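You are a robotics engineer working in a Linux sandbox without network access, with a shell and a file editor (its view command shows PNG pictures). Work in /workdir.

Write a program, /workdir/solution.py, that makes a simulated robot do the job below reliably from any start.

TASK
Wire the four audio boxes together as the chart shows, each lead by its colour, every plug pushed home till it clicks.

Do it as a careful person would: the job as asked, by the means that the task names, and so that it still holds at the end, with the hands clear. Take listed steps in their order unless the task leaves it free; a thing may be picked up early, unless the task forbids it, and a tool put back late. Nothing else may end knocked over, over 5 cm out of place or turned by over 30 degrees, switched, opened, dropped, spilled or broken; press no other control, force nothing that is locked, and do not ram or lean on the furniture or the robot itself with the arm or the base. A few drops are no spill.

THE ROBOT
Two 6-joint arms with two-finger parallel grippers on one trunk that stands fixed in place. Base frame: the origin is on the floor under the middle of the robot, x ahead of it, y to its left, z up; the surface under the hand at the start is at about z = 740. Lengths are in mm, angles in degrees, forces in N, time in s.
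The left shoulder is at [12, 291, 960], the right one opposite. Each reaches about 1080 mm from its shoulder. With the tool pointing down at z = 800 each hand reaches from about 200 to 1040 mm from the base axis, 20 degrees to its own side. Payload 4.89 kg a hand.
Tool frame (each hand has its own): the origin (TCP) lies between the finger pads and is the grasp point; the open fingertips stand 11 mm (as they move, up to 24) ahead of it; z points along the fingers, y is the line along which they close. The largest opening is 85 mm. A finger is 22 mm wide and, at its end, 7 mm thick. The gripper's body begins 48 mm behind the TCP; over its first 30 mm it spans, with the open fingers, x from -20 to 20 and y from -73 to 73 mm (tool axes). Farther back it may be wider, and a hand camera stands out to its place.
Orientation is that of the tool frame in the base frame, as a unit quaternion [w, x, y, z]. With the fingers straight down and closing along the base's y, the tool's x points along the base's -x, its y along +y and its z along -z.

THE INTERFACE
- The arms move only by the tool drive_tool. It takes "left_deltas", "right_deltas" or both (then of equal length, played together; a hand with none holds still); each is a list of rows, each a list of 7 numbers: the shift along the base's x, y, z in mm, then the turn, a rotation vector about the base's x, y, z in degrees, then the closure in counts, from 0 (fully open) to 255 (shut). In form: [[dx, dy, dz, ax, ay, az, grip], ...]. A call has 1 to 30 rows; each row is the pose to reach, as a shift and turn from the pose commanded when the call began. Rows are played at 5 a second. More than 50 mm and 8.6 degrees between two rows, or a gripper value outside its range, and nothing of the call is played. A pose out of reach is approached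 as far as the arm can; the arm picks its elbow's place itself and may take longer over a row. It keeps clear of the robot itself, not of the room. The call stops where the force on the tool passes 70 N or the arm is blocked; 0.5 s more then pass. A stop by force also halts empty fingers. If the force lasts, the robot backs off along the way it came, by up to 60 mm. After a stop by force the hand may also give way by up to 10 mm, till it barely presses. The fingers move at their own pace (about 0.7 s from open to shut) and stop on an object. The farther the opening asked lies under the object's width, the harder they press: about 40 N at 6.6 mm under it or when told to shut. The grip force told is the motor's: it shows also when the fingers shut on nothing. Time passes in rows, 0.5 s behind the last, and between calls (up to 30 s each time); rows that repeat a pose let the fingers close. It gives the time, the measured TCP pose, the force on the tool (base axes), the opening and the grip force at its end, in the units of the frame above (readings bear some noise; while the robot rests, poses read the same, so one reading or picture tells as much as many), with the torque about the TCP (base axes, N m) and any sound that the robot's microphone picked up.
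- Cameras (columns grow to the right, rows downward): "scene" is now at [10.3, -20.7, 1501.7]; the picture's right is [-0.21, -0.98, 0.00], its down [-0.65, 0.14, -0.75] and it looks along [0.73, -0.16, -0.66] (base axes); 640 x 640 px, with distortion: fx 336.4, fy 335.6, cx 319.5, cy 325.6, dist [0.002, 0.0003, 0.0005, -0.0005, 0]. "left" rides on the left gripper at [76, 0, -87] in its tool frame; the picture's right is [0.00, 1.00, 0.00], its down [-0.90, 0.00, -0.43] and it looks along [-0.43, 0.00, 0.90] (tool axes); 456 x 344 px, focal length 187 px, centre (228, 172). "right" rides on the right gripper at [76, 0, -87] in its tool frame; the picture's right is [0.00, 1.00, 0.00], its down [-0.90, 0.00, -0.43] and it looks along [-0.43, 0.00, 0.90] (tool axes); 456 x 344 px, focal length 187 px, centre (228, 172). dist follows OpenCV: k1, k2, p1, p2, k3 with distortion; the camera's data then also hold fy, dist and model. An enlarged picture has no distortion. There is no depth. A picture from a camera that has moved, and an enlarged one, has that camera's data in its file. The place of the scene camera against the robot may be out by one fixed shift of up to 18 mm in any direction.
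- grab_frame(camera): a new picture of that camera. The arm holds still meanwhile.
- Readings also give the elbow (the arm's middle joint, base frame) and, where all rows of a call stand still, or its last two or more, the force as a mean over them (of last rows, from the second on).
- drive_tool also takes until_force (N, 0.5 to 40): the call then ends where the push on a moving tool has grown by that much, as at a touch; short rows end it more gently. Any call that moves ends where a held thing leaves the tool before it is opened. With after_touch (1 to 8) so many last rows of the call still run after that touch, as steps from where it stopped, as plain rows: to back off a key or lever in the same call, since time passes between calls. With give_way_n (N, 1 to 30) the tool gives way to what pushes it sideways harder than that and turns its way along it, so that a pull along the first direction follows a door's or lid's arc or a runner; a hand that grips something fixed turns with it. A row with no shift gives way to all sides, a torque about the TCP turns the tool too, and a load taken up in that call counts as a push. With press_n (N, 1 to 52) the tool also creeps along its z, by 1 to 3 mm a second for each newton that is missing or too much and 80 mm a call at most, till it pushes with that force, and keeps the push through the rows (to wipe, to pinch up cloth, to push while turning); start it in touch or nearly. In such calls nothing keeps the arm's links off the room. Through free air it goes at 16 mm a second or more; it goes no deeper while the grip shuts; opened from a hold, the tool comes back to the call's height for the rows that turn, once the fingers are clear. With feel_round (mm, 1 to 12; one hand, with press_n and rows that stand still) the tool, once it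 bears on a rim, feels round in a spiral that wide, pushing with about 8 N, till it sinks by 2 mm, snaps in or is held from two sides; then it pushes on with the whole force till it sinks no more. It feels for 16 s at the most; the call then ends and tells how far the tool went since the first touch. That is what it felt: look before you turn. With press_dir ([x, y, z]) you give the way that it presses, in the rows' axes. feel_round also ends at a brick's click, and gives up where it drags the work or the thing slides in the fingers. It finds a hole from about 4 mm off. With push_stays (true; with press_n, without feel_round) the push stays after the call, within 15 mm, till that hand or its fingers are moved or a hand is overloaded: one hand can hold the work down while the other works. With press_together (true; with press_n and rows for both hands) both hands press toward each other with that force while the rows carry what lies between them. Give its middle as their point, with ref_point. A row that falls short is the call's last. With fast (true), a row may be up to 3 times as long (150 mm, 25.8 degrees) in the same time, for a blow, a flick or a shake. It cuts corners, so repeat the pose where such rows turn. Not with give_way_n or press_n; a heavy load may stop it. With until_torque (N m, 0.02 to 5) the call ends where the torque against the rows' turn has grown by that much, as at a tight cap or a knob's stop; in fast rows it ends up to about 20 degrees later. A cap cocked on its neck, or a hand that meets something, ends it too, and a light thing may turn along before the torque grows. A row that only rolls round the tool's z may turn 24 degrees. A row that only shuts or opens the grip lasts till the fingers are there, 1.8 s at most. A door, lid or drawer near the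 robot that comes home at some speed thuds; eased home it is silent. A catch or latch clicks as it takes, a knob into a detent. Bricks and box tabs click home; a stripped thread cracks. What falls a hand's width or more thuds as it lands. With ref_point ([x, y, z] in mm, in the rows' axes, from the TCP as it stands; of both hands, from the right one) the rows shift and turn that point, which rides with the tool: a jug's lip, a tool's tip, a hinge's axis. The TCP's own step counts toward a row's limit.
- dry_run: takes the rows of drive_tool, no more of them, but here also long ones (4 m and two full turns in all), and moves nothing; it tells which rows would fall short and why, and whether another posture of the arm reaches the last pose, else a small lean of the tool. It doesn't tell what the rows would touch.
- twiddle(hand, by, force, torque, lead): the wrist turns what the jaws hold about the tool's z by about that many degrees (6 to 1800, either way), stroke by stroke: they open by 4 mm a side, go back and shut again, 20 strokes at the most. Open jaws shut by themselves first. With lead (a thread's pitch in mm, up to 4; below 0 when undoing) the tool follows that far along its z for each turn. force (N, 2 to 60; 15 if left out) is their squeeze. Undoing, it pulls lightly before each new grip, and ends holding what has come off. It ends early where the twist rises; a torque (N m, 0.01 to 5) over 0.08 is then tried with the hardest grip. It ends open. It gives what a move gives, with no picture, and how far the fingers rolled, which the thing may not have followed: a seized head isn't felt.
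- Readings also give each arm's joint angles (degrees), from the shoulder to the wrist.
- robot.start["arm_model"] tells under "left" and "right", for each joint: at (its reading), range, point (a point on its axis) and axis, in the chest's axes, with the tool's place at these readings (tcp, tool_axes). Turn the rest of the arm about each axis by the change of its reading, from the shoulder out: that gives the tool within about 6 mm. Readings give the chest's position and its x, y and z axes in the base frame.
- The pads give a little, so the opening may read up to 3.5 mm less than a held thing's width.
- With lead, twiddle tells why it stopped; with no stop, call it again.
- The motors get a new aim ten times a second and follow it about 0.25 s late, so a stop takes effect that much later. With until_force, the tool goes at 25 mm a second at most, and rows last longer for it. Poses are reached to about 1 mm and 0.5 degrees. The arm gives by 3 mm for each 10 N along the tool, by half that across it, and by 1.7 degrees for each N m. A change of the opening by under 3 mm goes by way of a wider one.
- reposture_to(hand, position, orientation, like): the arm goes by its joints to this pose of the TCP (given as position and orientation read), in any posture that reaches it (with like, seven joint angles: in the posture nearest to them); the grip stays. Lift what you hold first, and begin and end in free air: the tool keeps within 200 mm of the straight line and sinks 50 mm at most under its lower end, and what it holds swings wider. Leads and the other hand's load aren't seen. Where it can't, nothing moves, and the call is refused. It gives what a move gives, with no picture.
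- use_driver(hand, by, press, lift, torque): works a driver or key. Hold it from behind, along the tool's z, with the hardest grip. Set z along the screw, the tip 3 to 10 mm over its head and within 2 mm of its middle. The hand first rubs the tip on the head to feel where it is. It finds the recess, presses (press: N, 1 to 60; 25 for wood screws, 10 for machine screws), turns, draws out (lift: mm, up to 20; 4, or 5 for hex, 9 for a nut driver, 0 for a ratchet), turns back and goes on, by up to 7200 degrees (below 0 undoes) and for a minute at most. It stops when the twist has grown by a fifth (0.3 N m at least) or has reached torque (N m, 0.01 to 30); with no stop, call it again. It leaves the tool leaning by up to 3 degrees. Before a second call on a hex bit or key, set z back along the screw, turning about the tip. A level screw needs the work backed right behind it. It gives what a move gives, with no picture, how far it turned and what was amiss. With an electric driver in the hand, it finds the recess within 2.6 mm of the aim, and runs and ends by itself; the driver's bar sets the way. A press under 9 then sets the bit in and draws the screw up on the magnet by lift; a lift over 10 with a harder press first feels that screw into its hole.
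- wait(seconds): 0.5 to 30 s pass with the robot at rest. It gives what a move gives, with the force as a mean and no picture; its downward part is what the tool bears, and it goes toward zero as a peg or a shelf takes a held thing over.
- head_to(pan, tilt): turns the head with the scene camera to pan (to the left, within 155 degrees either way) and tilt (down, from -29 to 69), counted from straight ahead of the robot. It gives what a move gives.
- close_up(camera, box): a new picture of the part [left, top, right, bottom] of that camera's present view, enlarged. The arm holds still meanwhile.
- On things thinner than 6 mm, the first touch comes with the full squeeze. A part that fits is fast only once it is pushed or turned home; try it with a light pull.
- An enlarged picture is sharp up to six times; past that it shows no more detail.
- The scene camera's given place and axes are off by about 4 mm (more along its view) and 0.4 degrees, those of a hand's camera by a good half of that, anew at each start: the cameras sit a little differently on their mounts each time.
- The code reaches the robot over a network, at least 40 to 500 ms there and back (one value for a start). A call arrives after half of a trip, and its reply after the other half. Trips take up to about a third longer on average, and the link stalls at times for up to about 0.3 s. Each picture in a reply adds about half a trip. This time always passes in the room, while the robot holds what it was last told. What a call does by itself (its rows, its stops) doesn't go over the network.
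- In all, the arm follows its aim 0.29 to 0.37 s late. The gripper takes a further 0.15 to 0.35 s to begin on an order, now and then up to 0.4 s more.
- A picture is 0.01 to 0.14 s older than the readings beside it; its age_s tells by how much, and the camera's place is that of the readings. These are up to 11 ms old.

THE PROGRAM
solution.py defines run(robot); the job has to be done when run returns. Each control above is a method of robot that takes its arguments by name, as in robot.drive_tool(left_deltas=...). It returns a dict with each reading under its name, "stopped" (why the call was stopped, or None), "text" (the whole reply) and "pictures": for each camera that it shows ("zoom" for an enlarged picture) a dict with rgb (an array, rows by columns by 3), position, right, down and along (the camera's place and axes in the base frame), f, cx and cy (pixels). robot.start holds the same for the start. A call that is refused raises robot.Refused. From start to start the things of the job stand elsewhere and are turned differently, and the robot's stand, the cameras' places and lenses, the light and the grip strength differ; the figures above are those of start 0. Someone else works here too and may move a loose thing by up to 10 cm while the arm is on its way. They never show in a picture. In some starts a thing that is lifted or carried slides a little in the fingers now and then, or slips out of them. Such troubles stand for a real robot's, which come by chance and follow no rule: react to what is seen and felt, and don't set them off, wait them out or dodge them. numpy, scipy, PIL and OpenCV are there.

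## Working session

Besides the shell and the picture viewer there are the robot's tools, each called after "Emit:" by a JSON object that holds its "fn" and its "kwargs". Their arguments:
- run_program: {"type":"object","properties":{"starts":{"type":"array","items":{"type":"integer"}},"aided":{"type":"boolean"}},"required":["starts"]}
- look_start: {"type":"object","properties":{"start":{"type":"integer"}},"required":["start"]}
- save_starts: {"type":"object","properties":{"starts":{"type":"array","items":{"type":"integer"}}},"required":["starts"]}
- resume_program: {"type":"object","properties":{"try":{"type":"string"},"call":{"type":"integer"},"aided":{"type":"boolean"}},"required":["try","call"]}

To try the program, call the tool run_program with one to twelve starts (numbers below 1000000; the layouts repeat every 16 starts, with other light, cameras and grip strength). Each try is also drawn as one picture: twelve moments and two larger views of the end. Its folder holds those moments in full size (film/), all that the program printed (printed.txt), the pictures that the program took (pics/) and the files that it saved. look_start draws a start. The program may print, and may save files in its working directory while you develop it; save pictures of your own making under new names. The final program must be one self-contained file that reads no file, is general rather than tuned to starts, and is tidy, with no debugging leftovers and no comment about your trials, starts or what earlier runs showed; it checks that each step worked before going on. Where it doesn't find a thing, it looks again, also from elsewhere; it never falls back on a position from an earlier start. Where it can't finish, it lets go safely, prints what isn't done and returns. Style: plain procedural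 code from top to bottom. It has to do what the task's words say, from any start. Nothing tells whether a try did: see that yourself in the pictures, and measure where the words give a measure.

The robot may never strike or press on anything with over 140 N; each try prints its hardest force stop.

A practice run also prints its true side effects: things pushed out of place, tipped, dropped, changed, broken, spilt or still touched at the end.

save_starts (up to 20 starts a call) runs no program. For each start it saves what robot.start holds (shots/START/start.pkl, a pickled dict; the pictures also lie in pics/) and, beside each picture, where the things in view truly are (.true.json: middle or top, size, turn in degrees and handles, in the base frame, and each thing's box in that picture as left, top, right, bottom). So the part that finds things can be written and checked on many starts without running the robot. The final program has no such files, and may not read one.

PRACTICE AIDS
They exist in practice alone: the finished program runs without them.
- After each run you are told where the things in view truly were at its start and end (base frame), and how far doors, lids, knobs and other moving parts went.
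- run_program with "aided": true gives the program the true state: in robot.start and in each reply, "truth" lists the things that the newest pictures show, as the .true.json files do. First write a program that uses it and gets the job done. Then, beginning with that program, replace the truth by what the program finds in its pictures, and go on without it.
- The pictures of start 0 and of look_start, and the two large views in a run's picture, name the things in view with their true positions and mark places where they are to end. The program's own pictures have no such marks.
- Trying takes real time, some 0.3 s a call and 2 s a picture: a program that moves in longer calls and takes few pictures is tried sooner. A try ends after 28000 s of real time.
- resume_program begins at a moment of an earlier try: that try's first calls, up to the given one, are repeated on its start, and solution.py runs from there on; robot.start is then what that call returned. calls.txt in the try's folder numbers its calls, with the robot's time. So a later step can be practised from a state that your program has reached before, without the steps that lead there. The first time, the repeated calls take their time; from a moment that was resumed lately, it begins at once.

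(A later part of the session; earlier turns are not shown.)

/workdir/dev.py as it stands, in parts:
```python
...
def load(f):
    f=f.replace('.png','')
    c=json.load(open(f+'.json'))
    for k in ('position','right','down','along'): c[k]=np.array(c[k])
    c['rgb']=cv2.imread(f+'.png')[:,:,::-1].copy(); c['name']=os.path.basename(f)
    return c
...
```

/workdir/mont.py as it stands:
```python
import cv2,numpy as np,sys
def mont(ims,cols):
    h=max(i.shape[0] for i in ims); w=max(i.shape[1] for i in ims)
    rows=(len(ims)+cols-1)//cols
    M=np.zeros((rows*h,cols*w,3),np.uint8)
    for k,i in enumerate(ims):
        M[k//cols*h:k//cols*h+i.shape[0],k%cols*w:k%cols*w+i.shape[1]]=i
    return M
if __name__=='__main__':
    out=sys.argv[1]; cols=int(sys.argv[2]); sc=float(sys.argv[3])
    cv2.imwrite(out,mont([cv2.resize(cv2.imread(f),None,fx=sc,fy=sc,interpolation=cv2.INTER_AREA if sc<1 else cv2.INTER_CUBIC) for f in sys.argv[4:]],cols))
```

View /workdir/v/a.png

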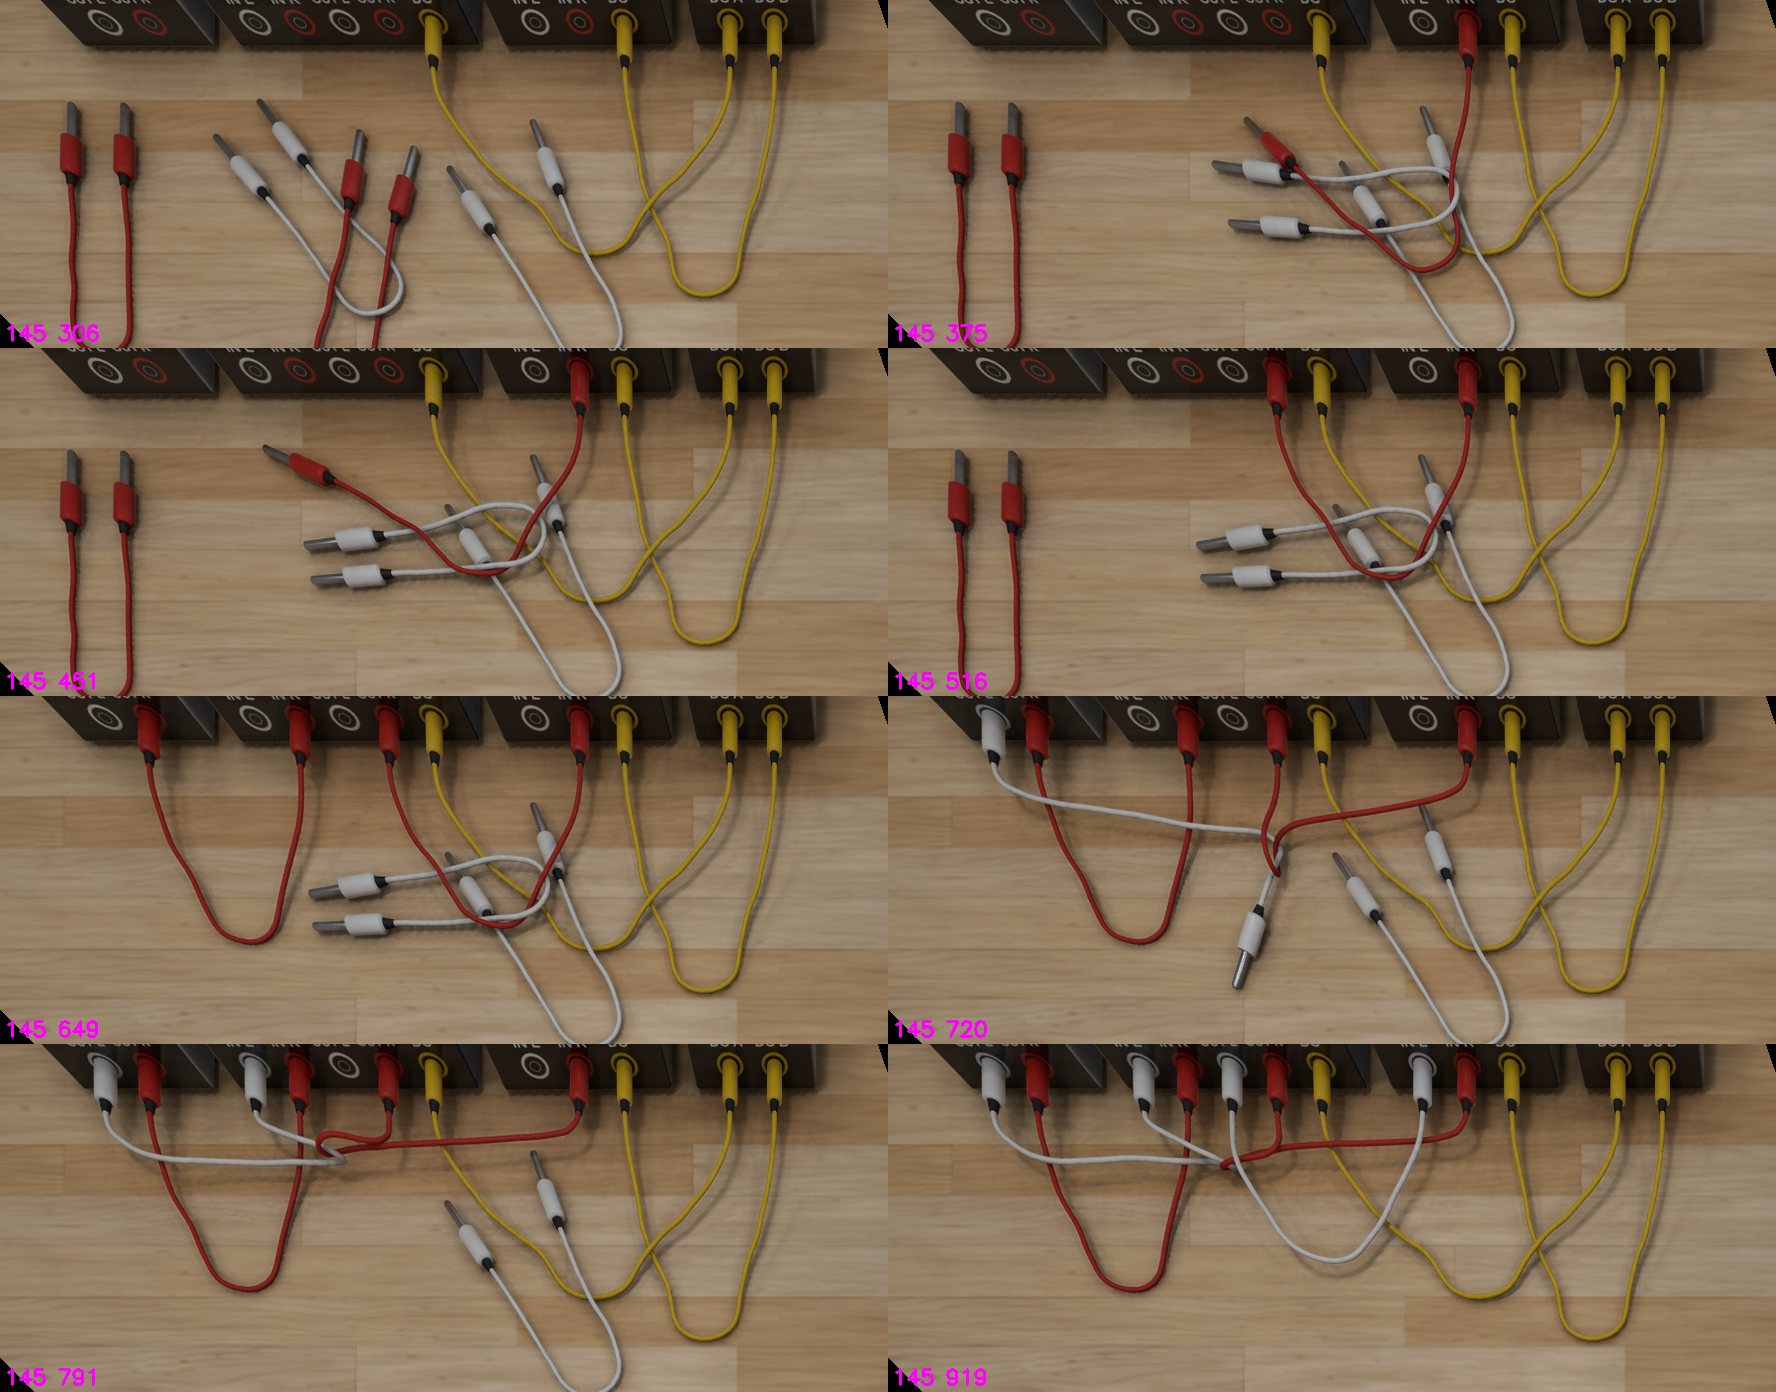

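```bash
cd /workdir && python - <<'E'
import glob,json,cv2,collections
c=collections.Counter()
for j in glob.glob('runs/037_start266/pics/*_zoom.json'):
    d=json.load(open(j))
    if d['position'][2]>1400: c[(round(d['f']),cv2.imread(j[:-5]+'.png').shape)]+=1
print(c)
E
```

```text
Counter({(1539, (640, 640, 3)): 57, (780, (640, 640, 3)): 19, (1394, (640, 640, 3)): 2, (1668, (640, 640, 3)): 2, (1395, (640, 640, 3)): 2})
```

```bash
cd /workdir && cat > sv.py <<'E'
# sv.py RUNDIR : the program's wide survey pictures
import sys,glob,json,cv2,numpy as np
from mont import mont
def surveys(run):
    out=[]; f0=json.load(open(f'runs/{run}/pics/000_scene.json'))['f']
    for j in sorted(glob.glob(f'runs/{run}/pics/*_zoom.json'),key=lambda s:int(s.split('/')[-1].split('_')[0])):
        d=json.load(open(j))
        if d['position'][2]>1350 and 2.6<d['f']/f0<3.0: out.append(j[:-5]+'.png')
    return out
if __name__=='__main__':
    ims=[]
    for f in surveys(sys.argv[1]):
        im=np.ascontiguousarray(cv2.imread(f)[130:450,100:620]); cv2.putText(im,f.split('/')[-1][:3],(4,310),0,.7,(255,0,255),2); ims.append(cv2.resize(im,None,fx=.9,fy=.9,interpolation=cv2.INTER_AREA))
    print(len(ims)); cv2.imwrite('v/a.png',mont(ims,4))
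E
python sv.py 037_start266
```

```text
19
```

View /workdir/v/a.png

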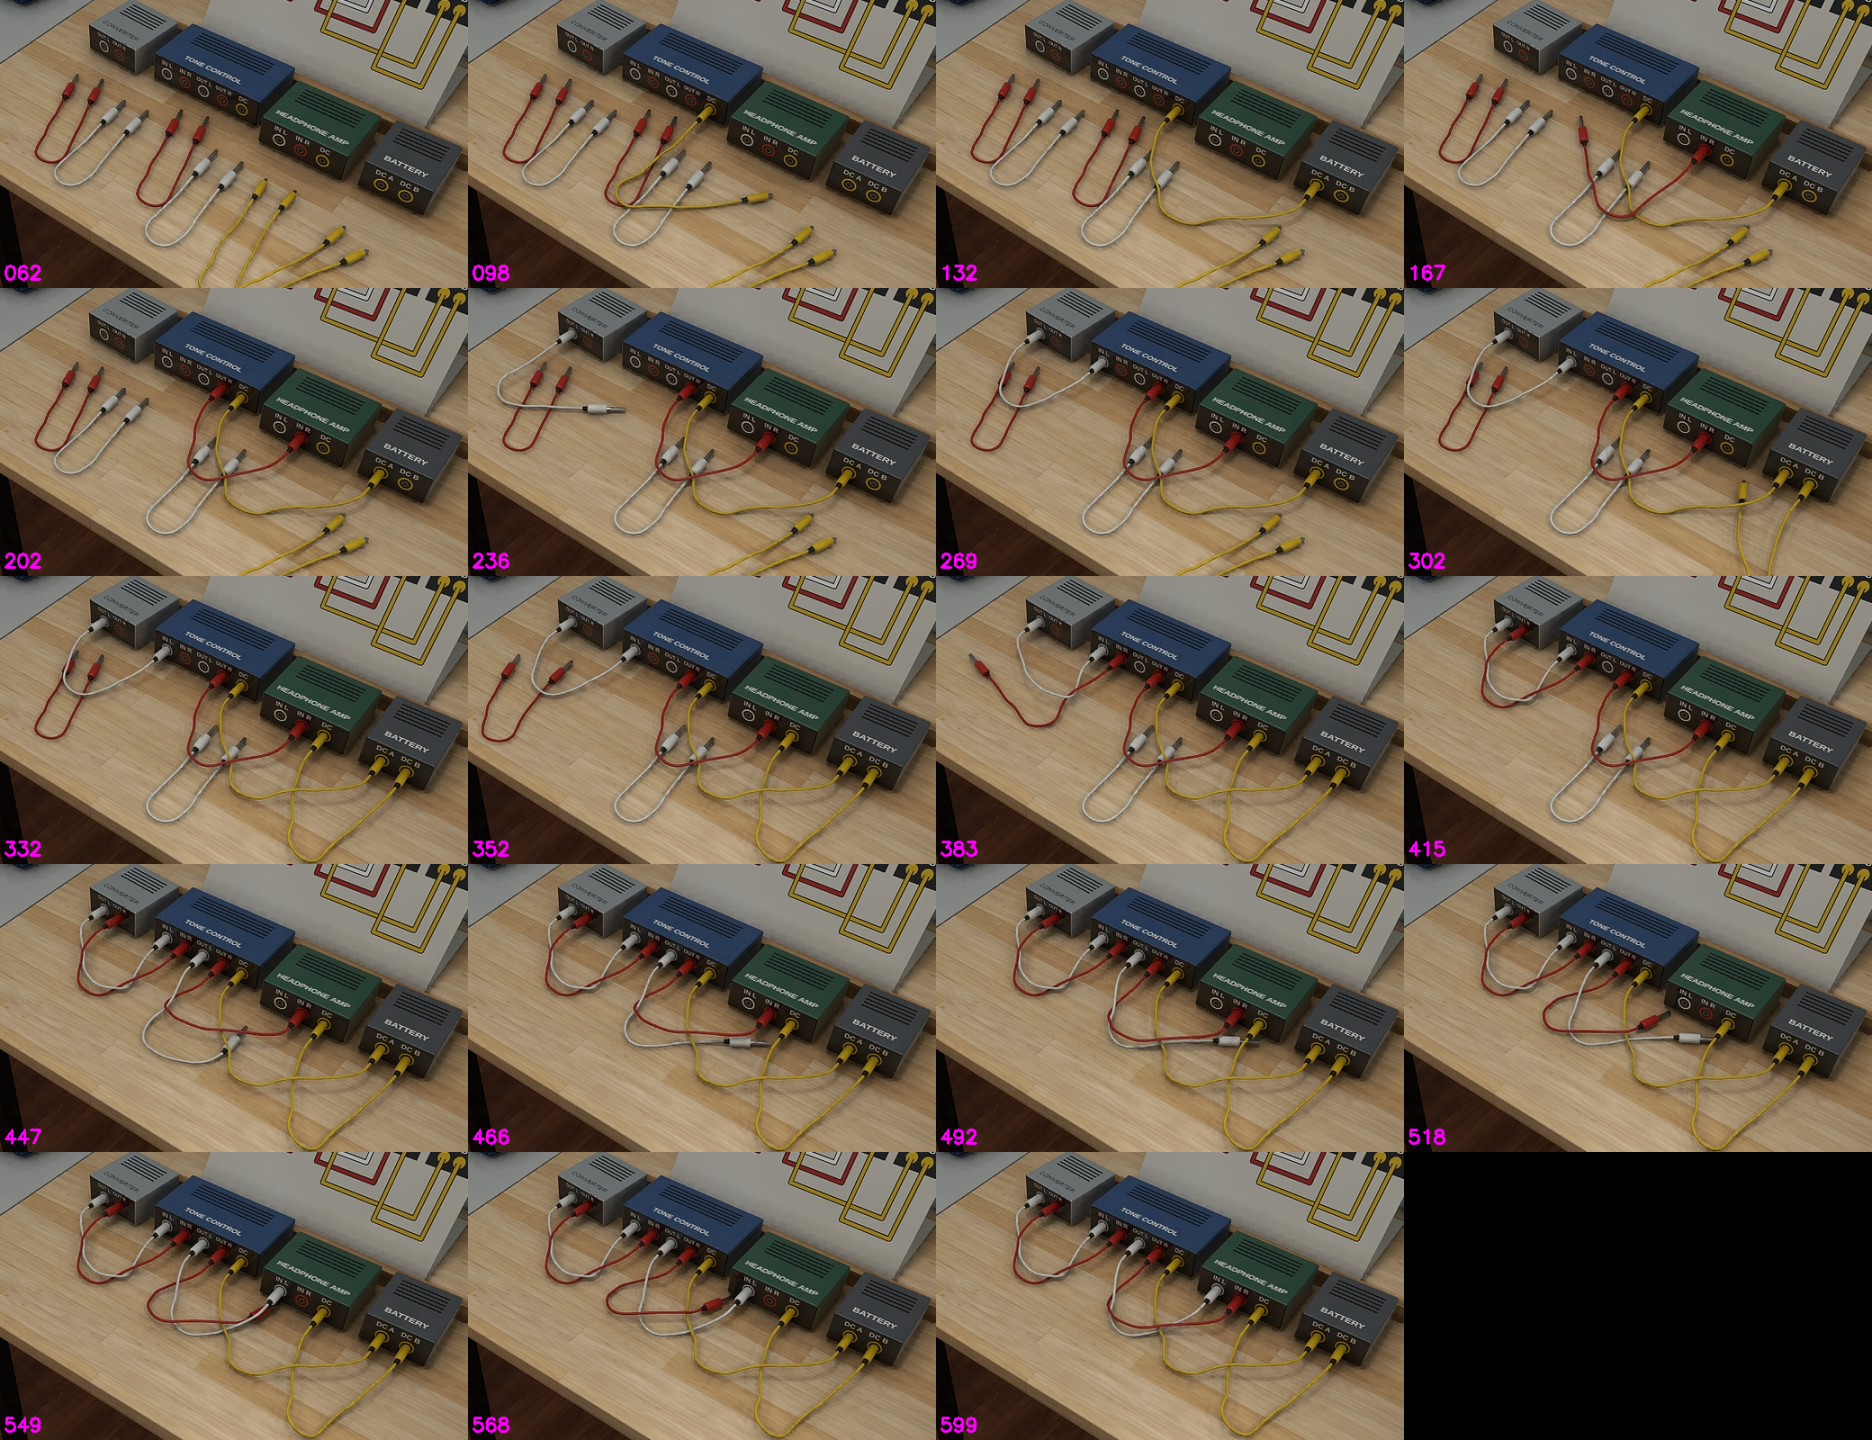

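```bash
cd /workdir && cat > ends.py <<'E'
import sys,glob,cv2,numpy as np
from sv import surveys
from mont import mont
ims=[]
for r in sorted(glob.glob(f'runs/{sys.argv[1]}_*')):
    f=surveys(r[5:])[-1]
    im=np.ascontiguousarray(cv2.imread(f)[110:500,20:640]); cv2.putText(im,r[-3:],(4,380),0,.8,(255,0,255),2); ims.append(im)
cv2.imwrite('v/ends.png',mont(ims,3))
E
python ends.py 037
```

```text
(no output)
```

View /workdir/v/ends.png

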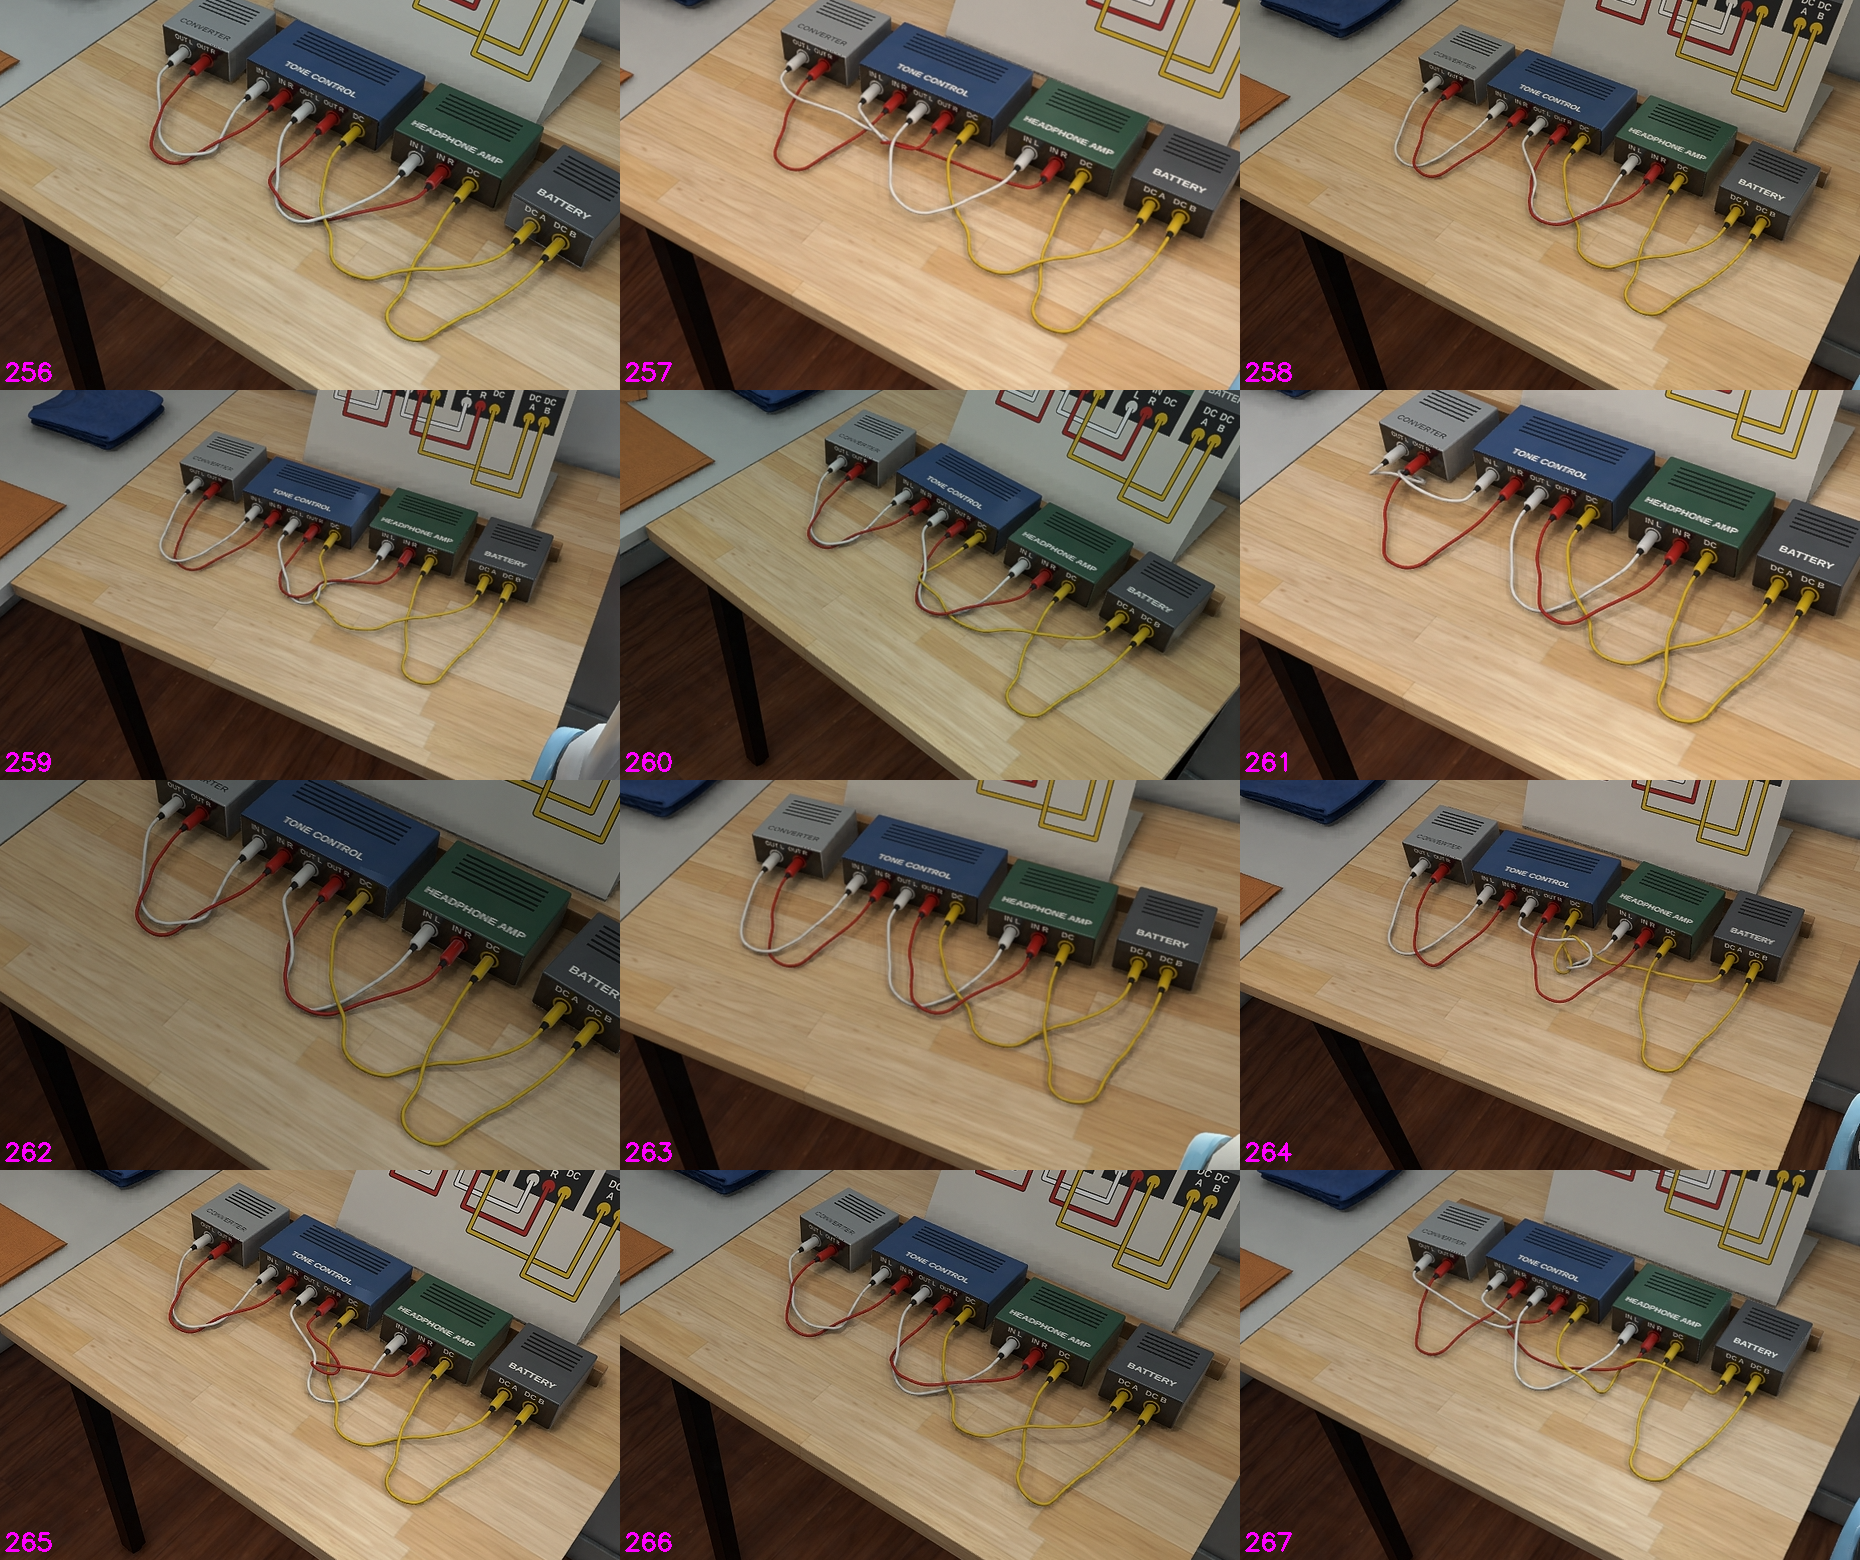

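Emit:
{"fn": "run_program", "kwargs": {"starts": [268,269,270,271,5004,6013,7022,8031,9041,10059,11066,12071]}}

```text
start 268: the program ran to its end; ended at 817 s after 424 calls; force stops 0; side effects: none; picture: runs/038_start268/film.png
truly, at the start (base frame, mm): white signal lead middle [761.0, -10.0, 743.0]; white jack plug middle [858.0, -56.0, 746.0], turned -127.0 degrees; white jack plug middle [832.0, -91.0, 746.0], turned -127.0 degrees; red signal lead middle [856.0, 86.0, 743.0]; red jack plug middle [940.0, 19.0, 746.0], turned -141.0 degrees; red jack plug middle [906.0, -9.0, 746.0], turned -140.0 degrees; white signal lead middle [650.0, -123.0, 743.0]; white jack plug middle [729.0, -196.0, 746.0], turned -145.0 degrees; white jack plug middle [693.0, -221.0, 746.0], turned -145.0 degrees; red signal lead middle [707.0, -83.0, 743.0]; red jack plug middle [794.0, -146.0, 746.0], turned -138.0 degrees; red jack plug middle [761.0, -176.0, 746.0], turned -138.0 degrees; yellow power lead middle [446.0, -306.0, 743.0]; yellow power plug middle [562.0, -315.0, 746.0], turned -104.0 degrees; yellow power plug middle [551.0, -357.0, 746.0], turned -105.0 degrees; yellow power lead middle [546.0, -294.0, 742.0]
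truly, at the end (base frame, mm): white signal lead middle [885.0, -44.0, 755.0]; white jack plug middle [1004.0, -74.0, 766.0], turned -135.0 degrees; white jack plug middle [917.0, -149.0, 766.0], turned -138.0 degrees; red signal lead middle [874.0, -55.0, 756.0]; red jack plug middle [979.0, -99.0, 766.0], turned -135.0 degrees; red jack plug middle [890.0, -173.0, 766.0], turned -139.0 degrees; white signal lead middle [742.0, -192.0, 754.0]; white jack plug middle [863.0, -197.0, 766.0], turned -138.0 degrees; white jack plug middle [759.0, -319.0, 766.0], turned -135.0 degrees; red signal lead middle [735.0, -206.0, 755.0]; red jack plug middle [836.0, -221.0, 766.0], turned -138.0 degrees; red jack plug middle [733.0, -344.0, 766.0], turned -135.0 degrees; yellow power lead middle [578.0, -326.0, 753.0]; yellow power plug middle [701.0, -363.0, 766.0], turned -136.0 degrees; yellow power plug middle [609.0, -448.0, 766.0], turned -136.0 degrees; yellow power lead middle [653.0, -264.0, 753.0]
All twelve plugs have clicked and are seen home.

start 269: the program ran to its end; ended at 970 s after 451 calls; force stops 0; side effects: none; picture: runs/038_start269/film.png
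truly, at the start (base frame, mm): white signal lead middle [705.0, 20.0, 743.0]; white jack plug middle [789.0, -46.0, 746.0], turned -140.0 degrees; white jack plug middle [755.0, -74.0, 746.0], turned -140.0 degrees; red signal lead middle [716.0, 127.0, 743.0]; red jack plug middle [805.0, 67.0, 746.0], turned -136.0 degrees; red jack plug middle [774.0, 36.0, 746.0], turned -136.0 degrees; white signal lead middle [496.0, -164.0, 743.0]; white jack plug middle [603.0, -179.0, 746.0], turned -110.0 degrees; white jack plug middle [588.0, -221.0, 746.0], turned -110.0 degrees; red signal lead middle [591.0, -47.0, 743.0]; red jack plug middle [679.0, -108.0, 746.0], turned -137.0 degrees; red jack plug middle [647.0, -139.0, 746.0], turned -137.0 degrees; yellow power lead middle [453.0, -263.0, 743.0]; yellow power plug middle [491.0, -372.0, 746.0], turned -170.0 degrees; yellow power plug middle [448.0, -379.0, 746.0], turned -171.0 degrees; yellow power lead middle [399.0, -223.0, 745.0]
truly, at the end (base frame, mm): white signal lead middle [782.0, 2.0, 753.0]; white jack plug middle [898.0, -38.0, 766.0], turned -135.0 degrees; white jack plug middle [801.0, -107.0, 766.0], turned -134.0 degrees; red signal lead middle [757.0, -22.0, 755.0]; red jack plug middle [873.0, -63.0, 766.0], turned -135.0 degrees; red jack plug middle [775.0, -132.0, 766.0], turned -134.0 degrees; white signal lead middle [626.0, -154.0, 754.0]; white jack plug middle [750.0, -158.0, 766.0], turned -134.0 degrees; white jack plug middle [650.0, -271.0, 766.0], turned -136.0 degrees; red signal lead middle [610.0, -166.0, 754.0]; red jack plug middle [725.0, -184.0, 766.0], turned -134.0 degrees; red jack plug middle [624.0, -296.0, 766.0], turned -136.0 degrees; yellow power lead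 middle [470.0, -287.0, 751.0]; yellow power plug middle [591.0, -314.0, 766.0], turned -136.0 degrees; yellow power plug middle [508.0, -413.0, 766.0], turned -135.0 degrees; yellow power lead middle [552.0, -271.0, 761.0]
All twelve plugs have clicked and are seen home.

start 270: the program ran to its end; ended at 736 s after 447 calls; force stops 0; side effects: none; picture: runs/038_start270/film.png
truly, at the start (base frame, mm): white signal lead middle [654.0, 5.0, 743.0]; white jack plug middle [733.0, -68.0, 746.0], turned -145.0 degrees; white jack plug middle [697.0, -94.0, 746.0], turned -145.0 degrees; red signal lead middle [756.0, 83.0, 743.0]; red jack plug middle [846.0, 24.0, 746.0], turned -135.0 degrees; red jack plug middle [815.0, -7.0, 746.0], turned -135.0 degrees; white signal lead middle [523.0, -154.0, 743.0]; white jack plug middle [600.0, -229.0, 746.0], turned -146.0 degrees; white jack plug middle [563.0, -254.0, 746.0], turned -146.0 degrees; red signal lead middle [537.0, -76.0, 743.0]; red jack plug middle [626.0, -137.0, 746.0], turned -136.0 degrees; red jack plug middle [595.0, -167.0, 746.0], turned -136.0 degrees; yellow power lead middle [348.0, -334.0, 742.0]; yellow power plug middle [462.0, -357.0, 746.0], turned -112.0 degrees; yellow power plug middle [445.0, -397.0, 746.0], turned -112.0 degrees; yellow power lead middle [406.0, -224.0, 742.0]
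truly, at the end (base frame, mm): white signal lead middle [747.0, -46.0, 753.0]; white jack plug middle [863.0, -74.0, 766.0], turned -135.0 degrees; white jack plug middle [771.0, -163.0, 766.0], turned -138.0 degrees; red signal lead middle [722.0, -69.0, 755.0]; red jack plug middle [837.0, -99.0, 766.0], turned -135.0 degrees; red jack plug middle [745.0, -187.0, 766.0], turned -138.0 degrees; white signal lead middle [595.0, -201.0, 754.0]; white jack plug middle [718.0, -211.0, 766.0], turned -138.0 degrees; white jack plug middle [617.0, -319.0, 766.0], turned -135.0 degrees; red signal lead middle [581.0, -214.0, 755.0]; red jack plug middle [691.0, -235.0, 766.0], turned -138.0 degrees; red jack plug middle [591.0, -345.0, 766.0], turned -135.0 degrees; yellow power lead middle [438.0, -320.0, 753.0]; yellow power plug middle [558.0, -363.0, 766.0], turned -134.0 degrees; yellow power plug middle [469.0, -440.0, 766.0], turned -137.0 degrees; yellow power lead middle [509.0, -262.0, 755.0]
All twelve plugs have clicked and are seen home.

start 271: the program ran to its end; ended at 712 s after 422 calls; force stops 0; side effects: none; picture: runs/038_start271/film.png
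truly, at the start (base frame, mm): white signal lead middle [735.0, -113.0, 743.0]; white jack plug middle [840.0, -135.0, 746.0], turned -113.0 degrees; white jack plug middle [821.0, -175.0, 746.0], turned -117.0 degrees; red signal lead middle [840.0, -32.0, 743.0]; red jack plug middle [943.0, -64.0, 746.0], turned -119.0 degrees; red jack plug middle [921.0, -103.0, 746.0], turned -119.0 degrees; white signal lead middle [601.0, -225.0, 745.0]; white jack plug middle [697.0, -253.0, 748.0], turned 80.0 degrees; white jack plug middle [679.0, -295.0, 746.0], turned 43.0 degrees; red signal lead middle [651.0, -199.0, 747.0]; red jack plug middle [755.0, -211.0, 747.0], turned 88.0 degrees; red jack plug middle [741.0, -247.0, 747.0], turned 57.0 degrees; yellow power lead middle [446.0, -374.0, 742.0]; yellow power plug middle [559.0, -402.0, 746.0], turned -115.0 degrees; yellow power plug middle [540.0, -442.0, 746.0], turned -115.0 degrees; yellow power lead middle [516.0, -295.0, 742.0]
truly, at the end (base frame, mm): white signal lead middle [883.0, -115.0, 755.0]; white jack plug middle [1004.0, -144.0, 766.0], turned -135.0 degrees; white jack plug middle [913.0, -219.0, 766.0], turned -137.0 degrees; red signal lead middle [873.0, -125.0, 753.0]; red jack plug middle [979.0, -170.0, 766.0], turned -135.0 degrees; red jack plug middle [887.0, -243.0, 766.0], turned -137.0 degrees; white signal lead middle [747.0, -271.0, 759.0]; white jack plug middle [860.0, -268.0, 766.0], turned 43.0 degrees; white jack plug middle [759.0, -390.0, 766.0], turned 45.0 degrees; red signal lead middle [723.0, -297.0, 764.0]; red jack plug middle [834.0, -292.0, 766.0], turned 43.0 degrees; red jack plug middle [733.0, -415.0, 766.0], turned 45.0 degrees; yellow power lead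 middle [580.0, -396.0, 753.0]; yellow power plug middle [700.0, -433.0, 766.0], turned -135.0 degrees; yellow power plug middle [614.0, -519.0, 766.0], turned -135.0 degrees; yellow power lead middle [654.0, -334.0, 758.0]
All twelve plugs have clicked and are seen home.

start 5004: the program ran to its end; ended at 704 s after 420 calls; force stops 0; side effects: none; picture: runs/038_start5004/film.png
truly, at the start (base frame, mm): white signal lead middle [761.0, -10.0, 743.0]; white jack plug middle [858.0, -56.0, 746.0], turned -127.0 degrees; white jack plug middle [832.0, -91.0, 746.0], turned -127.0 degrees; red signal lead middle [856.0, 86.0, 743.0]; red jack plug middle [940.0, 19.0, 746.0], turned -141.0 degrees; red jack plug middle [906.0, -9.0, 746.0], turned -140.0 degrees; white signal lead middle [650.0, -123.0, 743.0]; white jack plug middle [729.0, -196.0, 746.0], turned -145.0 degrees; white jack plug middle [693.0, -221.0, 746.0], turned -145.0 degrees; red signal lead middle [707.0, -83.0, 743.0]; red jack plug middle [794.0, -146.0, 746.0], turned -138.0 degrees; red jack plug middle [761.0, -176.0, 746.0], turned -138.0 degrees; yellow power lead middle [446.0, -306.0, 743.0]; yellow power plug middle [562.0, -315.0, 746.0], turned -104.0 degrees; yellow power plug middle [551.0, -357.0, 746.0], turned -105.0 degrees; yellow power lead middle [546.0, -294.0, 742.0]
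truly, at the end (base frame, mm): white signal lead middle [885.0, -45.0, 754.0]; white jack plug middle [1004.0, -73.0, 766.0], turned -135.0 degrees; white jack plug middle [917.0, -151.0, 766.0], turned -137.0 degrees; red signal lead middle [873.0, -56.0, 756.0]; red jack plug middle [979.0, -98.0, 766.0], turned -136.0 degrees; red jack plug middle [890.0, -175.0, 766.0], turned -137.0 degrees; white signal lead middle [742.0, -192.0, 754.0]; white jack plug middle [864.0, -200.0, 766.0], turned -137.0 degrees; white jack plug middle [759.0, -319.0, 766.0], turned -135.0 degrees; red signal lead middle [735.0, -207.0, 755.0]; red jack plug middle [837.0, -224.0, 766.0], turned -137.0 degrees; red jack plug middle [733.0, -344.0, 766.0], turned -136.0 degrees; yellow power lead middle [577.0, -326.0, 753.0]; yellow power plug middle [701.0, -362.0, 766.0], turned -136.0 degrees; yellow power plug middle [609.0, -449.0, 766.0], turned -135.0 degrees; yellow power lead middle [653.0, -266.0, 753.0]
All twelve plugs have clicked and are seen home.

start 6013: the program ran to its end; ended at 678 s after 422 calls; force stops 0; side effects: none; picture: runs/038_start6013/film.png
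truly, at the start (base frame, mm): white signal lead middle [705.0, 20.0, 743.0]; white jack plug middle [789.0, -46.0, 746.0], turned -140.0 degrees; white jack plug middle [755.0, -74.0, 746.0], turned -140.0 degrees; red signal lead middle [716.0, 127.0, 743.0]; red jack plug middle [805.0, 66.0, 746.0], turned -136.0 degrees; red jack plug middle [774.0, 36.0, 746.0], turned -136.0 degrees; white signal lead middle [496.0, -164.0, 743.0]; white jack plug middle [603.0, -179.0, 746.0], turned -110.0 degrees; white jack plug middle [588.0, -221.0, 746.0], turned -110.0 degrees; red signal lead middle [591.0, -47.0, 743.0]; red jack plug middle [679.0, -109.0, 746.0], turned -137.0 degrees; red jack plug middle [647.0, -139.0, 746.0], turned -137.0 degrees; yellow power lead middle [453.0, -263.0, 743.0]; yellow power plug middle [491.0, -372.0, 746.0], turned -170.0 degrees; yellow power plug middle [448.0, -380.0, 746.0], turned -171.0 degrees; yellow power lead middle [399.0, -223.0, 745.0]
truly, at the end (base frame, mm): white signal lead middle [783.0, 3.0, 753.0]; white jack plug middle [898.0, -38.0, 766.0], turned -135.0 degrees; white jack plug middle [802.0, -107.0, 766.0], turned -135.0 degrees; red signal lead middle [758.0, -21.0, 755.0]; red jack plug middle [873.0, -63.0, 766.0], turned -135.0 degrees; red jack plug middle [776.0, -132.0, 766.0], turned -135.0 degrees; white signal lead middle [627.0, -153.0, 754.0]; white jack plug middle [751.0, -158.0, 766.0], turned -135.0 degrees; white jack plug middle [650.0, -272.0, 766.0], turned -136.0 degrees; red signal lead middle [613.0, -168.0, 751.0]; red jack plug middle [725.0, -183.0, 766.0], turned -135.0 degrees; red jack plug middle [624.0, -297.0, 766.0], turned -136.0 degrees; yellow power lead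 middle [469.0, -288.0, 751.0]; yellow power plug middle [591.0, -315.0, 766.0], turned -136.0 degrees; yellow power plug middle [508.0, -414.0, 766.0], turned -135.0 degrees; yellow power lead middle [544.0, -230.0, 754.0]
All twelve plugs have clicked and are seen home.

start 7022: the program ran to its end; ended at 813 s after 437 calls; force stops 0; side effects: none; picture: runs/038_start7022/film.png
truly, at the start (base frame, mm): white signal lead middle [654.0, 5.0, 743.0]; white jack plug middle [733.0, -68.0, 746.0], turned -145.0 degrees; white jack plug middle [697.0, -94.0, 746.0], turned -145.0 degrees; red signal lead middle [756.0, 83.0, 743.0]; red jack plug middle [846.0, 24.0, 746.0], turned -135.0 degrees; red jack plug middle [815.0, -7.0, 746.0], turned -135.0 degrees; white signal lead middle [523.0, -154.0, 743.0]; white jack plug middle [600.0, -229.0, 746.0], turned -146.0 degrees; white jack plug middle [563.0, -254.0, 746.0], turned -146.0 degrees; red signal lead middle [537.0, -76.0, 743.0]; red jack plug middle [626.0, -137.0, 746.0], turned -136.0 degrees; red jack plug middle [595.0, -167.0, 746.0], turned -136.0 degrees; yellow power lead middle [348.0, -334.0, 742.0]; yellow power plug middle [462.0, -357.0, 746.0], turned -112.0 degrees; yellow power plug middle [445.0, -397.0, 746.0], turned -112.0 degrees; yellow power lead middle [406.0, -224.0, 742.0]
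truly, at the end (base frame, mm): white signal lead middle [749.0, -32.0, 753.0]; white jack plug middle [863.0, -74.0, 766.0], turned -135.0 degrees; white jack plug middle [767.0, -144.0, 766.0], turned -139.0 degrees; red signal lead middle [723.0, -56.0, 755.0]; red jack plug middle [837.0, -99.0, 766.0], turned -135.0 degrees; red jack plug middle [740.0, -168.0, 766.0], turned -138.0 degrees; white signal lead middle [592.0, -194.0, 753.0]; white jack plug middle [713.0, -191.0, 766.0], turned -138.0 degrees; white jack plug middle [616.0, -319.0, 766.0], turned -135.0 degrees; red signal lead middle [577.0, -207.0, 754.0]; red jack plug middle [686.0, -215.0, 766.0], turned -139.0 degrees; red jack plug middle [591.0, -345.0, 766.0], turned -135.0 degrees; yellow power lead middle [440.0, -321.0, 752.0]; yellow power plug middle [558.0, -363.0, 766.0], turned -134.0 degrees; yellow power plug middle [473.0, -442.0, 766.0], turned -138.0 degrees; yellow power lead middle [507.0, -258.0, 754.0]
All twelve plugs have clicked and are seen home.

start 8031: the program ran to its end; ended at 783 s after 422 calls; force stops 0; side effects: none; picture: runs/038_start8031/film.png
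truly, at the start (base frame, mm): white signal lead middle [735.0, -113.0, 743.0]; white jack plug middle [840.0, -135.0, 746.0], turned -113.0 degrees; white jack plug middle [821.0, -175.0, 746.0], turned -117.0 degrees; red signal lead middle [840.0, -32.0, 743.0]; red jack plug middle [943.0, -64.0, 746.0], turned -119.0 degrees; red jack plug middle [921.0, -103.0, 746.0], turned -119.0 degrees; white signal lead middle [601.0, -224.0, 745.0]; white jack plug middle [697.0, -253.0, 748.0], turned 80.0 degrees; white jack plug middle [679.0, -295.0, 746.0], turned 43.0 degrees; red signal lead middle [651.0, -199.0, 747.0]; red jack plug middle [755.0, -211.0, 747.0], turned 88.0 degrees; red jack plug middle [741.0, -247.0, 747.0], turned 57.0 degrees; yellow power lead middle [446.0, -374.0, 742.0]; yellow power plug middle [559.0, -402.0, 746.0], turned -115.0 degrees; yellow power plug middle [540.0, -442.0, 746.0], turned -115.0 degrees; yellow power lead middle [516.0, -295.0, 742.0]
truly, at the end (base frame, mm): white signal lead middle [883.0, -114.0, 755.0]; white jack plug middle [1004.0, -144.0, 766.0], turned -135.0 degrees; white jack plug middle [912.0, -218.0, 766.0], turned -137.0 degrees; red signal lead middle [873.0, -125.0, 753.0]; red jack plug middle [979.0, -170.0, 766.0], turned -135.0 degrees; red jack plug middle [886.0, -243.0, 766.0], turned -137.0 degrees; white signal lead middle [748.0, -271.0, 758.0]; white jack plug middle [860.0, -267.0, 766.0], turned 44.0 degrees; white jack plug middle [758.0, -389.0, 766.0], turned 45.0 degrees; red signal lead middle [722.0, -297.0, 763.0]; red jack plug middle [833.0, -292.0, 766.0], turned 44.0 degrees; red jack plug middle [733.0, -414.0, 766.0], turned 45.0 degrees; yellow power lead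 middle [580.0, -396.0, 753.0]; yellow power plug middle [700.0, -433.0, 766.0], turned -135.0 degrees; yellow power plug middle [614.0, -519.0, 766.0], turned -136.0 degrees; yellow power lead middle [654.0, -334.0, 757.0]
All twelve plugs have clicked and are seen home.

start 9041: the program ran to its end; ended at 785 s after 456 calls; force stops 0; side effects: none; picture: runs/038_start9041/film.png
truly, at the start (base frame, mm): white signal lead middle [690.0, -83.0, 744.0]; white jack plug middle [797.0, -72.0, 746.0], turned -95.0 degrees; white jack plug middle [792.0, -116.0, 746.0], turned -98.0 degrees; red signal lead middle [821.0, 75.0, 743.0]; red jack plug middle [911.0, 14.0, 746.0], turned -136.0 degrees; red jack plug middle [879.0, -16.0, 746.0], turned -136.0 degrees; white signal lead middle [569.0, -120.0, 744.0]; white jack plug middle [646.0, -191.0, 746.0], turned -144.0 degrees; white jack plug middle [618.0, -216.0, 746.0], turned -144.0 degrees; red signal lead middle [653.0, -58.0, 745.0]; red jack plug middle [729.0, -137.0, 747.0], turned -144.0 degrees; red jack plug middle [690.0, -157.0, 747.0], turned -149.0 degrees; yellow power lead middle [441.0, -316.0, 742.0]; yellow power plug middle [546.0, -366.0, 746.0], turned -126.0 degrees; yellow power plug middle [520.0, -402.0, 746.0], turned -126.0 degrees; yellow power lead middle [583.0, -191.0, 742.0]
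truly, at the end (base frame, mm): white signal lead middle [825.0, -120.0, 763.0]; white jack plug middle [847.0, -159.0, 766.0], turned -134.0 degrees; white jack plug middle [933.0, -74.0, 766.0], turned -134.0 degrees; red signal lead middle [794.0, -70.0, 752.0]; red jack plug middle [908.0, -99.0, 766.0], turned -135.0 degrees; red jack plug middle [822.0, -185.0, 766.0], turned -135.0 degrees; white signal lead middle [675.0, -194.0, 760.0]; white jack plug middle [797.0, -210.0, 766.0], turned -135.0 degrees; white jack plug middle [688.0, -319.0, 766.0], turned -135.0 degrees; red signal lead middle [711.0, -222.0, 760.0]; red jack plug middle [771.0, -236.0, 766.0], turned -135.0 degrees; red jack plug middle [663.0, -344.0, 766.0], turned -136.0 degrees; yellow power lead middle [508.0, -327.0, 752.0]; yellow power plug middle [630.0, -363.0, 766.0], turned -135.0 degrees; yellow power plug middle [544.0, -449.0, 766.0], turned -135.0 degrees; yellow power lead middle [586.0, -271.0, 753.0]
All twelve plugs have clicked and are seen home.

start 10059: the program ran to its end; ended at 1053 s after 535 calls; force stops 0; side effects: none; picture: runs/038_start10059/film.png
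truly, at the start (base frame, mm): white signal lead middle [713.0, 38.0, 744.0]; white jack plug middle [806.0, -15.0, 746.0], turned -130.0 degrees; white jack plug middle [776.0, -49.0, 746.0], turned -132.0 degrees; red signal lead middle [767.0, 108.0, 743.0]; red jack plug middle [866.0, 66.0, 746.0], turned -125.0 degrees; red jack plug middle [840.0, 30.0, 746.0], turned -125.0 degrees; white signal lead middle [553.0, -39.0, 743.0]; white jack plug middle [642.0, -99.0, 746.0], turned -136.0 degrees; white jack plug middle [610.0, -130.0, 746.0], turned -136.0 degrees; red signal lead middle [677.0, 13.0, 744.0]; red jack plug middle [741.0, -72.0, 747.0], turned -154.0 degrees; red jack plug middle [700.0, -94.0, 746.0], turned -158.0 degrees; yellow power lead middle [420.0, -152.0, 744.0]; yellow power plug middle [488.0, -242.0, 746.0], turned -154.0 degrees; yellow power plug middle [453.0, -267.0, 746.0], turned -151.0 degrees; yellow power lead middle [437.0, -123.0, 744.0]
truly, at the end (base frame, mm): white signal lead middle [808.0, 27.0, 755.0]; white jack plug middle [922.0, 14.0, 766.0], turned -131.0 degrees; white jack plug middle [848.0, -88.0, 766.0], turned -135.0 degrees; red signal lead middle [784.0, 3.0, 753.0]; red jack plug middle [898.0, -13.0, 766.0], turned -131.0 degrees; red jack plug middle [822.0, -114.0, 766.0], turned -135.0 degrees; white signal lead middle [675.0, -124.0, 754.0]; white jack plug middle [797.0, -139.0, 766.0], turned -135.0 degrees; white jack plug middle [688.0, -248.0, 766.0], turned -135.0 degrees; red signal lead middle [639.0, -164.0, 753.0]; red jack plug middle [771.0, -165.0, 766.0], turned -135.0 degrees; red jack plug middle [663.0, -274.0, 766.0], turned -135.0 degrees; yellow power lead middle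 [509.0, -255.0, 752.0]; yellow power plug middle [630.0, -292.0, 766.0], turned -135.0 degrees; yellow power plug middle [543.0, -379.0, 766.0], turned -135.0 degrees; yellow power lead middle [604.0, -195.0, 759.0]
All twelve plugs have clicked and are seen home.

start 11066: the program ran to its end; ended at 905 s after 473 calls; force stops 0; side effects: none; picture: runs/038_start11066/film.png
truly, at the start (base frame, mm): white signal lead middle [765.0, -16.0, 743.0]; white jack plug middle [860.0, -67.0, 746.0], turned -130.0 degrees; white jack plug middle [831.0, -100.0, 746.0], turned -130.0 degrees; red signal lead middle [826.0, 19.0, 743.0]; red jack plug middle [931.0, -4.0, 746.0], turned -114.0 degrees; red jack plug middle [913.0, -44.0, 746.0], turned -114.0 degrees; white signal lead middle [637.0, -136.0, 743.0]; white jack plug middle [729.0, -190.0, 746.0], turned -133.0 degrees; white jack plug middle [699.0, -223.0, 746.0], turned -133.0 degrees; red signal lead middle [719.0, -127.0, 743.0]; red jack plug middle [822.0, -159.0, 746.0], turned -119.0 degrees; red jack plug middle [800.0, -198.0, 746.0], turned -119.0 degrees; yellow power lead middle [504.0, -245.0, 755.0]; yellow power plug middle [571.0, -339.0, 746.0], turned -156.0 degrees; yellow power plug middle [533.0, -354.0, 746.0], turned -157.0 degrees; yellow power lead middle [566.0, -204.0, 742.0]
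truly, at the end (base frame, mm): white signal lead middle [884.0, -59.0, 757.0]; white jack plug middle [1007.0, -66.0, 766.0], turned -139.0 degrees; white jack plug middle [918.0, -159.0, 766.0], turned -135.0 degrees; red signal lead middle [869.0, -63.0, 755.0]; red jack plug middle [980.0, -90.0, 766.0], turned -140.0 degrees; red jack plug middle [893.0, -185.0, 766.0], turned -135.0 degrees; white signal lead middle [740.0, -186.0, 755.0]; white jack plug middle [867.0, -210.0, 766.0], turned -135.0 degrees; white jack plug middle [742.0, -302.0, 766.0], turned -134.0 degrees; red signal lead middle [731.0, -201.0, 756.0]; red jack plug middle [842.0, -236.0, 766.0], turned -135.0 degrees; red jack plug middle [717.0, -328.0, 766.0], turned -135.0 degrees; yellow power lead middle [563.0, -317.0, 758.0]; yellow power plug middle [685.0, -347.0, 766.0], turned -134.0 degrees; yellow power plug middle [604.0, -438.0, 766.0], turned -113.0 degrees; yellow power lead middle [654.0, -263.0, 758.0]
All twelve plugs have clicked and are seen home.

start 12071: the program ran to its end; ended at 924 s after 477 calls; force stops 0; side effects: none; picture: runs/038_start12071/film.png
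truly, at the start (base frame, mm): white signal lead middle [665.0, -101.0, 743.0]; white jack plug middle [767.0, -132.0, 746.0], turned -119.0 degrees; white jack plug middle [746.0, -170.0, 746.0], turned -119.0 degrees; red signal lead middle [831.0, 16.0, 743.0]; red jack plug middle [906.0, -62.0, 746.0], turned -148.0 degrees; red jack plug middle [868.0, -85.0, 746.0], turned -148.0 degrees; white signal lead middle [529.0, -206.0, 743.0]; white jack plug middle [629.0, -244.0, 746.0], turned -123.0 degrees; white jack plug middle [605.0, -281.0, 746.0], turned -123.0 degrees; red signal lead middle [651.0, -170.0, 743.0]; red jack plug middle [741.0, -229.0, 746.0], turned -135.0 degrees; red jack plug middle [710.0, -260.0, 746.0], turned -135.0 degrees; yellow power lead middle [362.0, -349.0, 742.0]; yellow power plug middle [471.0, -391.0, 746.0], turned -122.0 degrees; yellow power plug middle [447.0, -428.0, 746.0], turned -122.0 degrees; yellow power lead middle [494.0, -350.0, 742.0]
truly, at the end (base frame, mm): white signal lead middle [822.0, -112.0, 755.0]; white jack plug middle [939.0, -134.0, 766.0], turned -135.0 degrees; white jack plug middle [848.0, -230.0, 766.0], turned -135.0 degrees; red signal lead middle [798.0, -137.0, 751.0]; red jack plug middle [913.0, -159.0, 766.0], turned -134.0 degrees; red jack plug middle [822.0, -255.0, 766.0], turned -135.0 degrees; white signal lead middle [671.0, -261.0, 753.0]; white jack plug middle [797.0, -281.0, 766.0], turned -135.0 degrees; white jack plug middle [681.0, -380.0, 766.0], turned -135.0 degrees; red signal lead middle [649.0, -283.0, 756.0]; red jack plug middle [771.0, -306.0, 766.0], turned -135.0 degrees; red jack plug middle [656.0, -405.0, 766.0], turned -135.0 degrees; yellow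 power lead middle [503.0, -395.0, 753.0]; yellow power plug middle [623.0, -424.0, 766.0], turned -134.0 degrees; yellow power plug middle [544.0, -519.0, 766.0], turned -136.0 degrees; yellow power lead middle [586.0, -340.0, 753.0]
All twelve plugs have clicked and are seen home.
```

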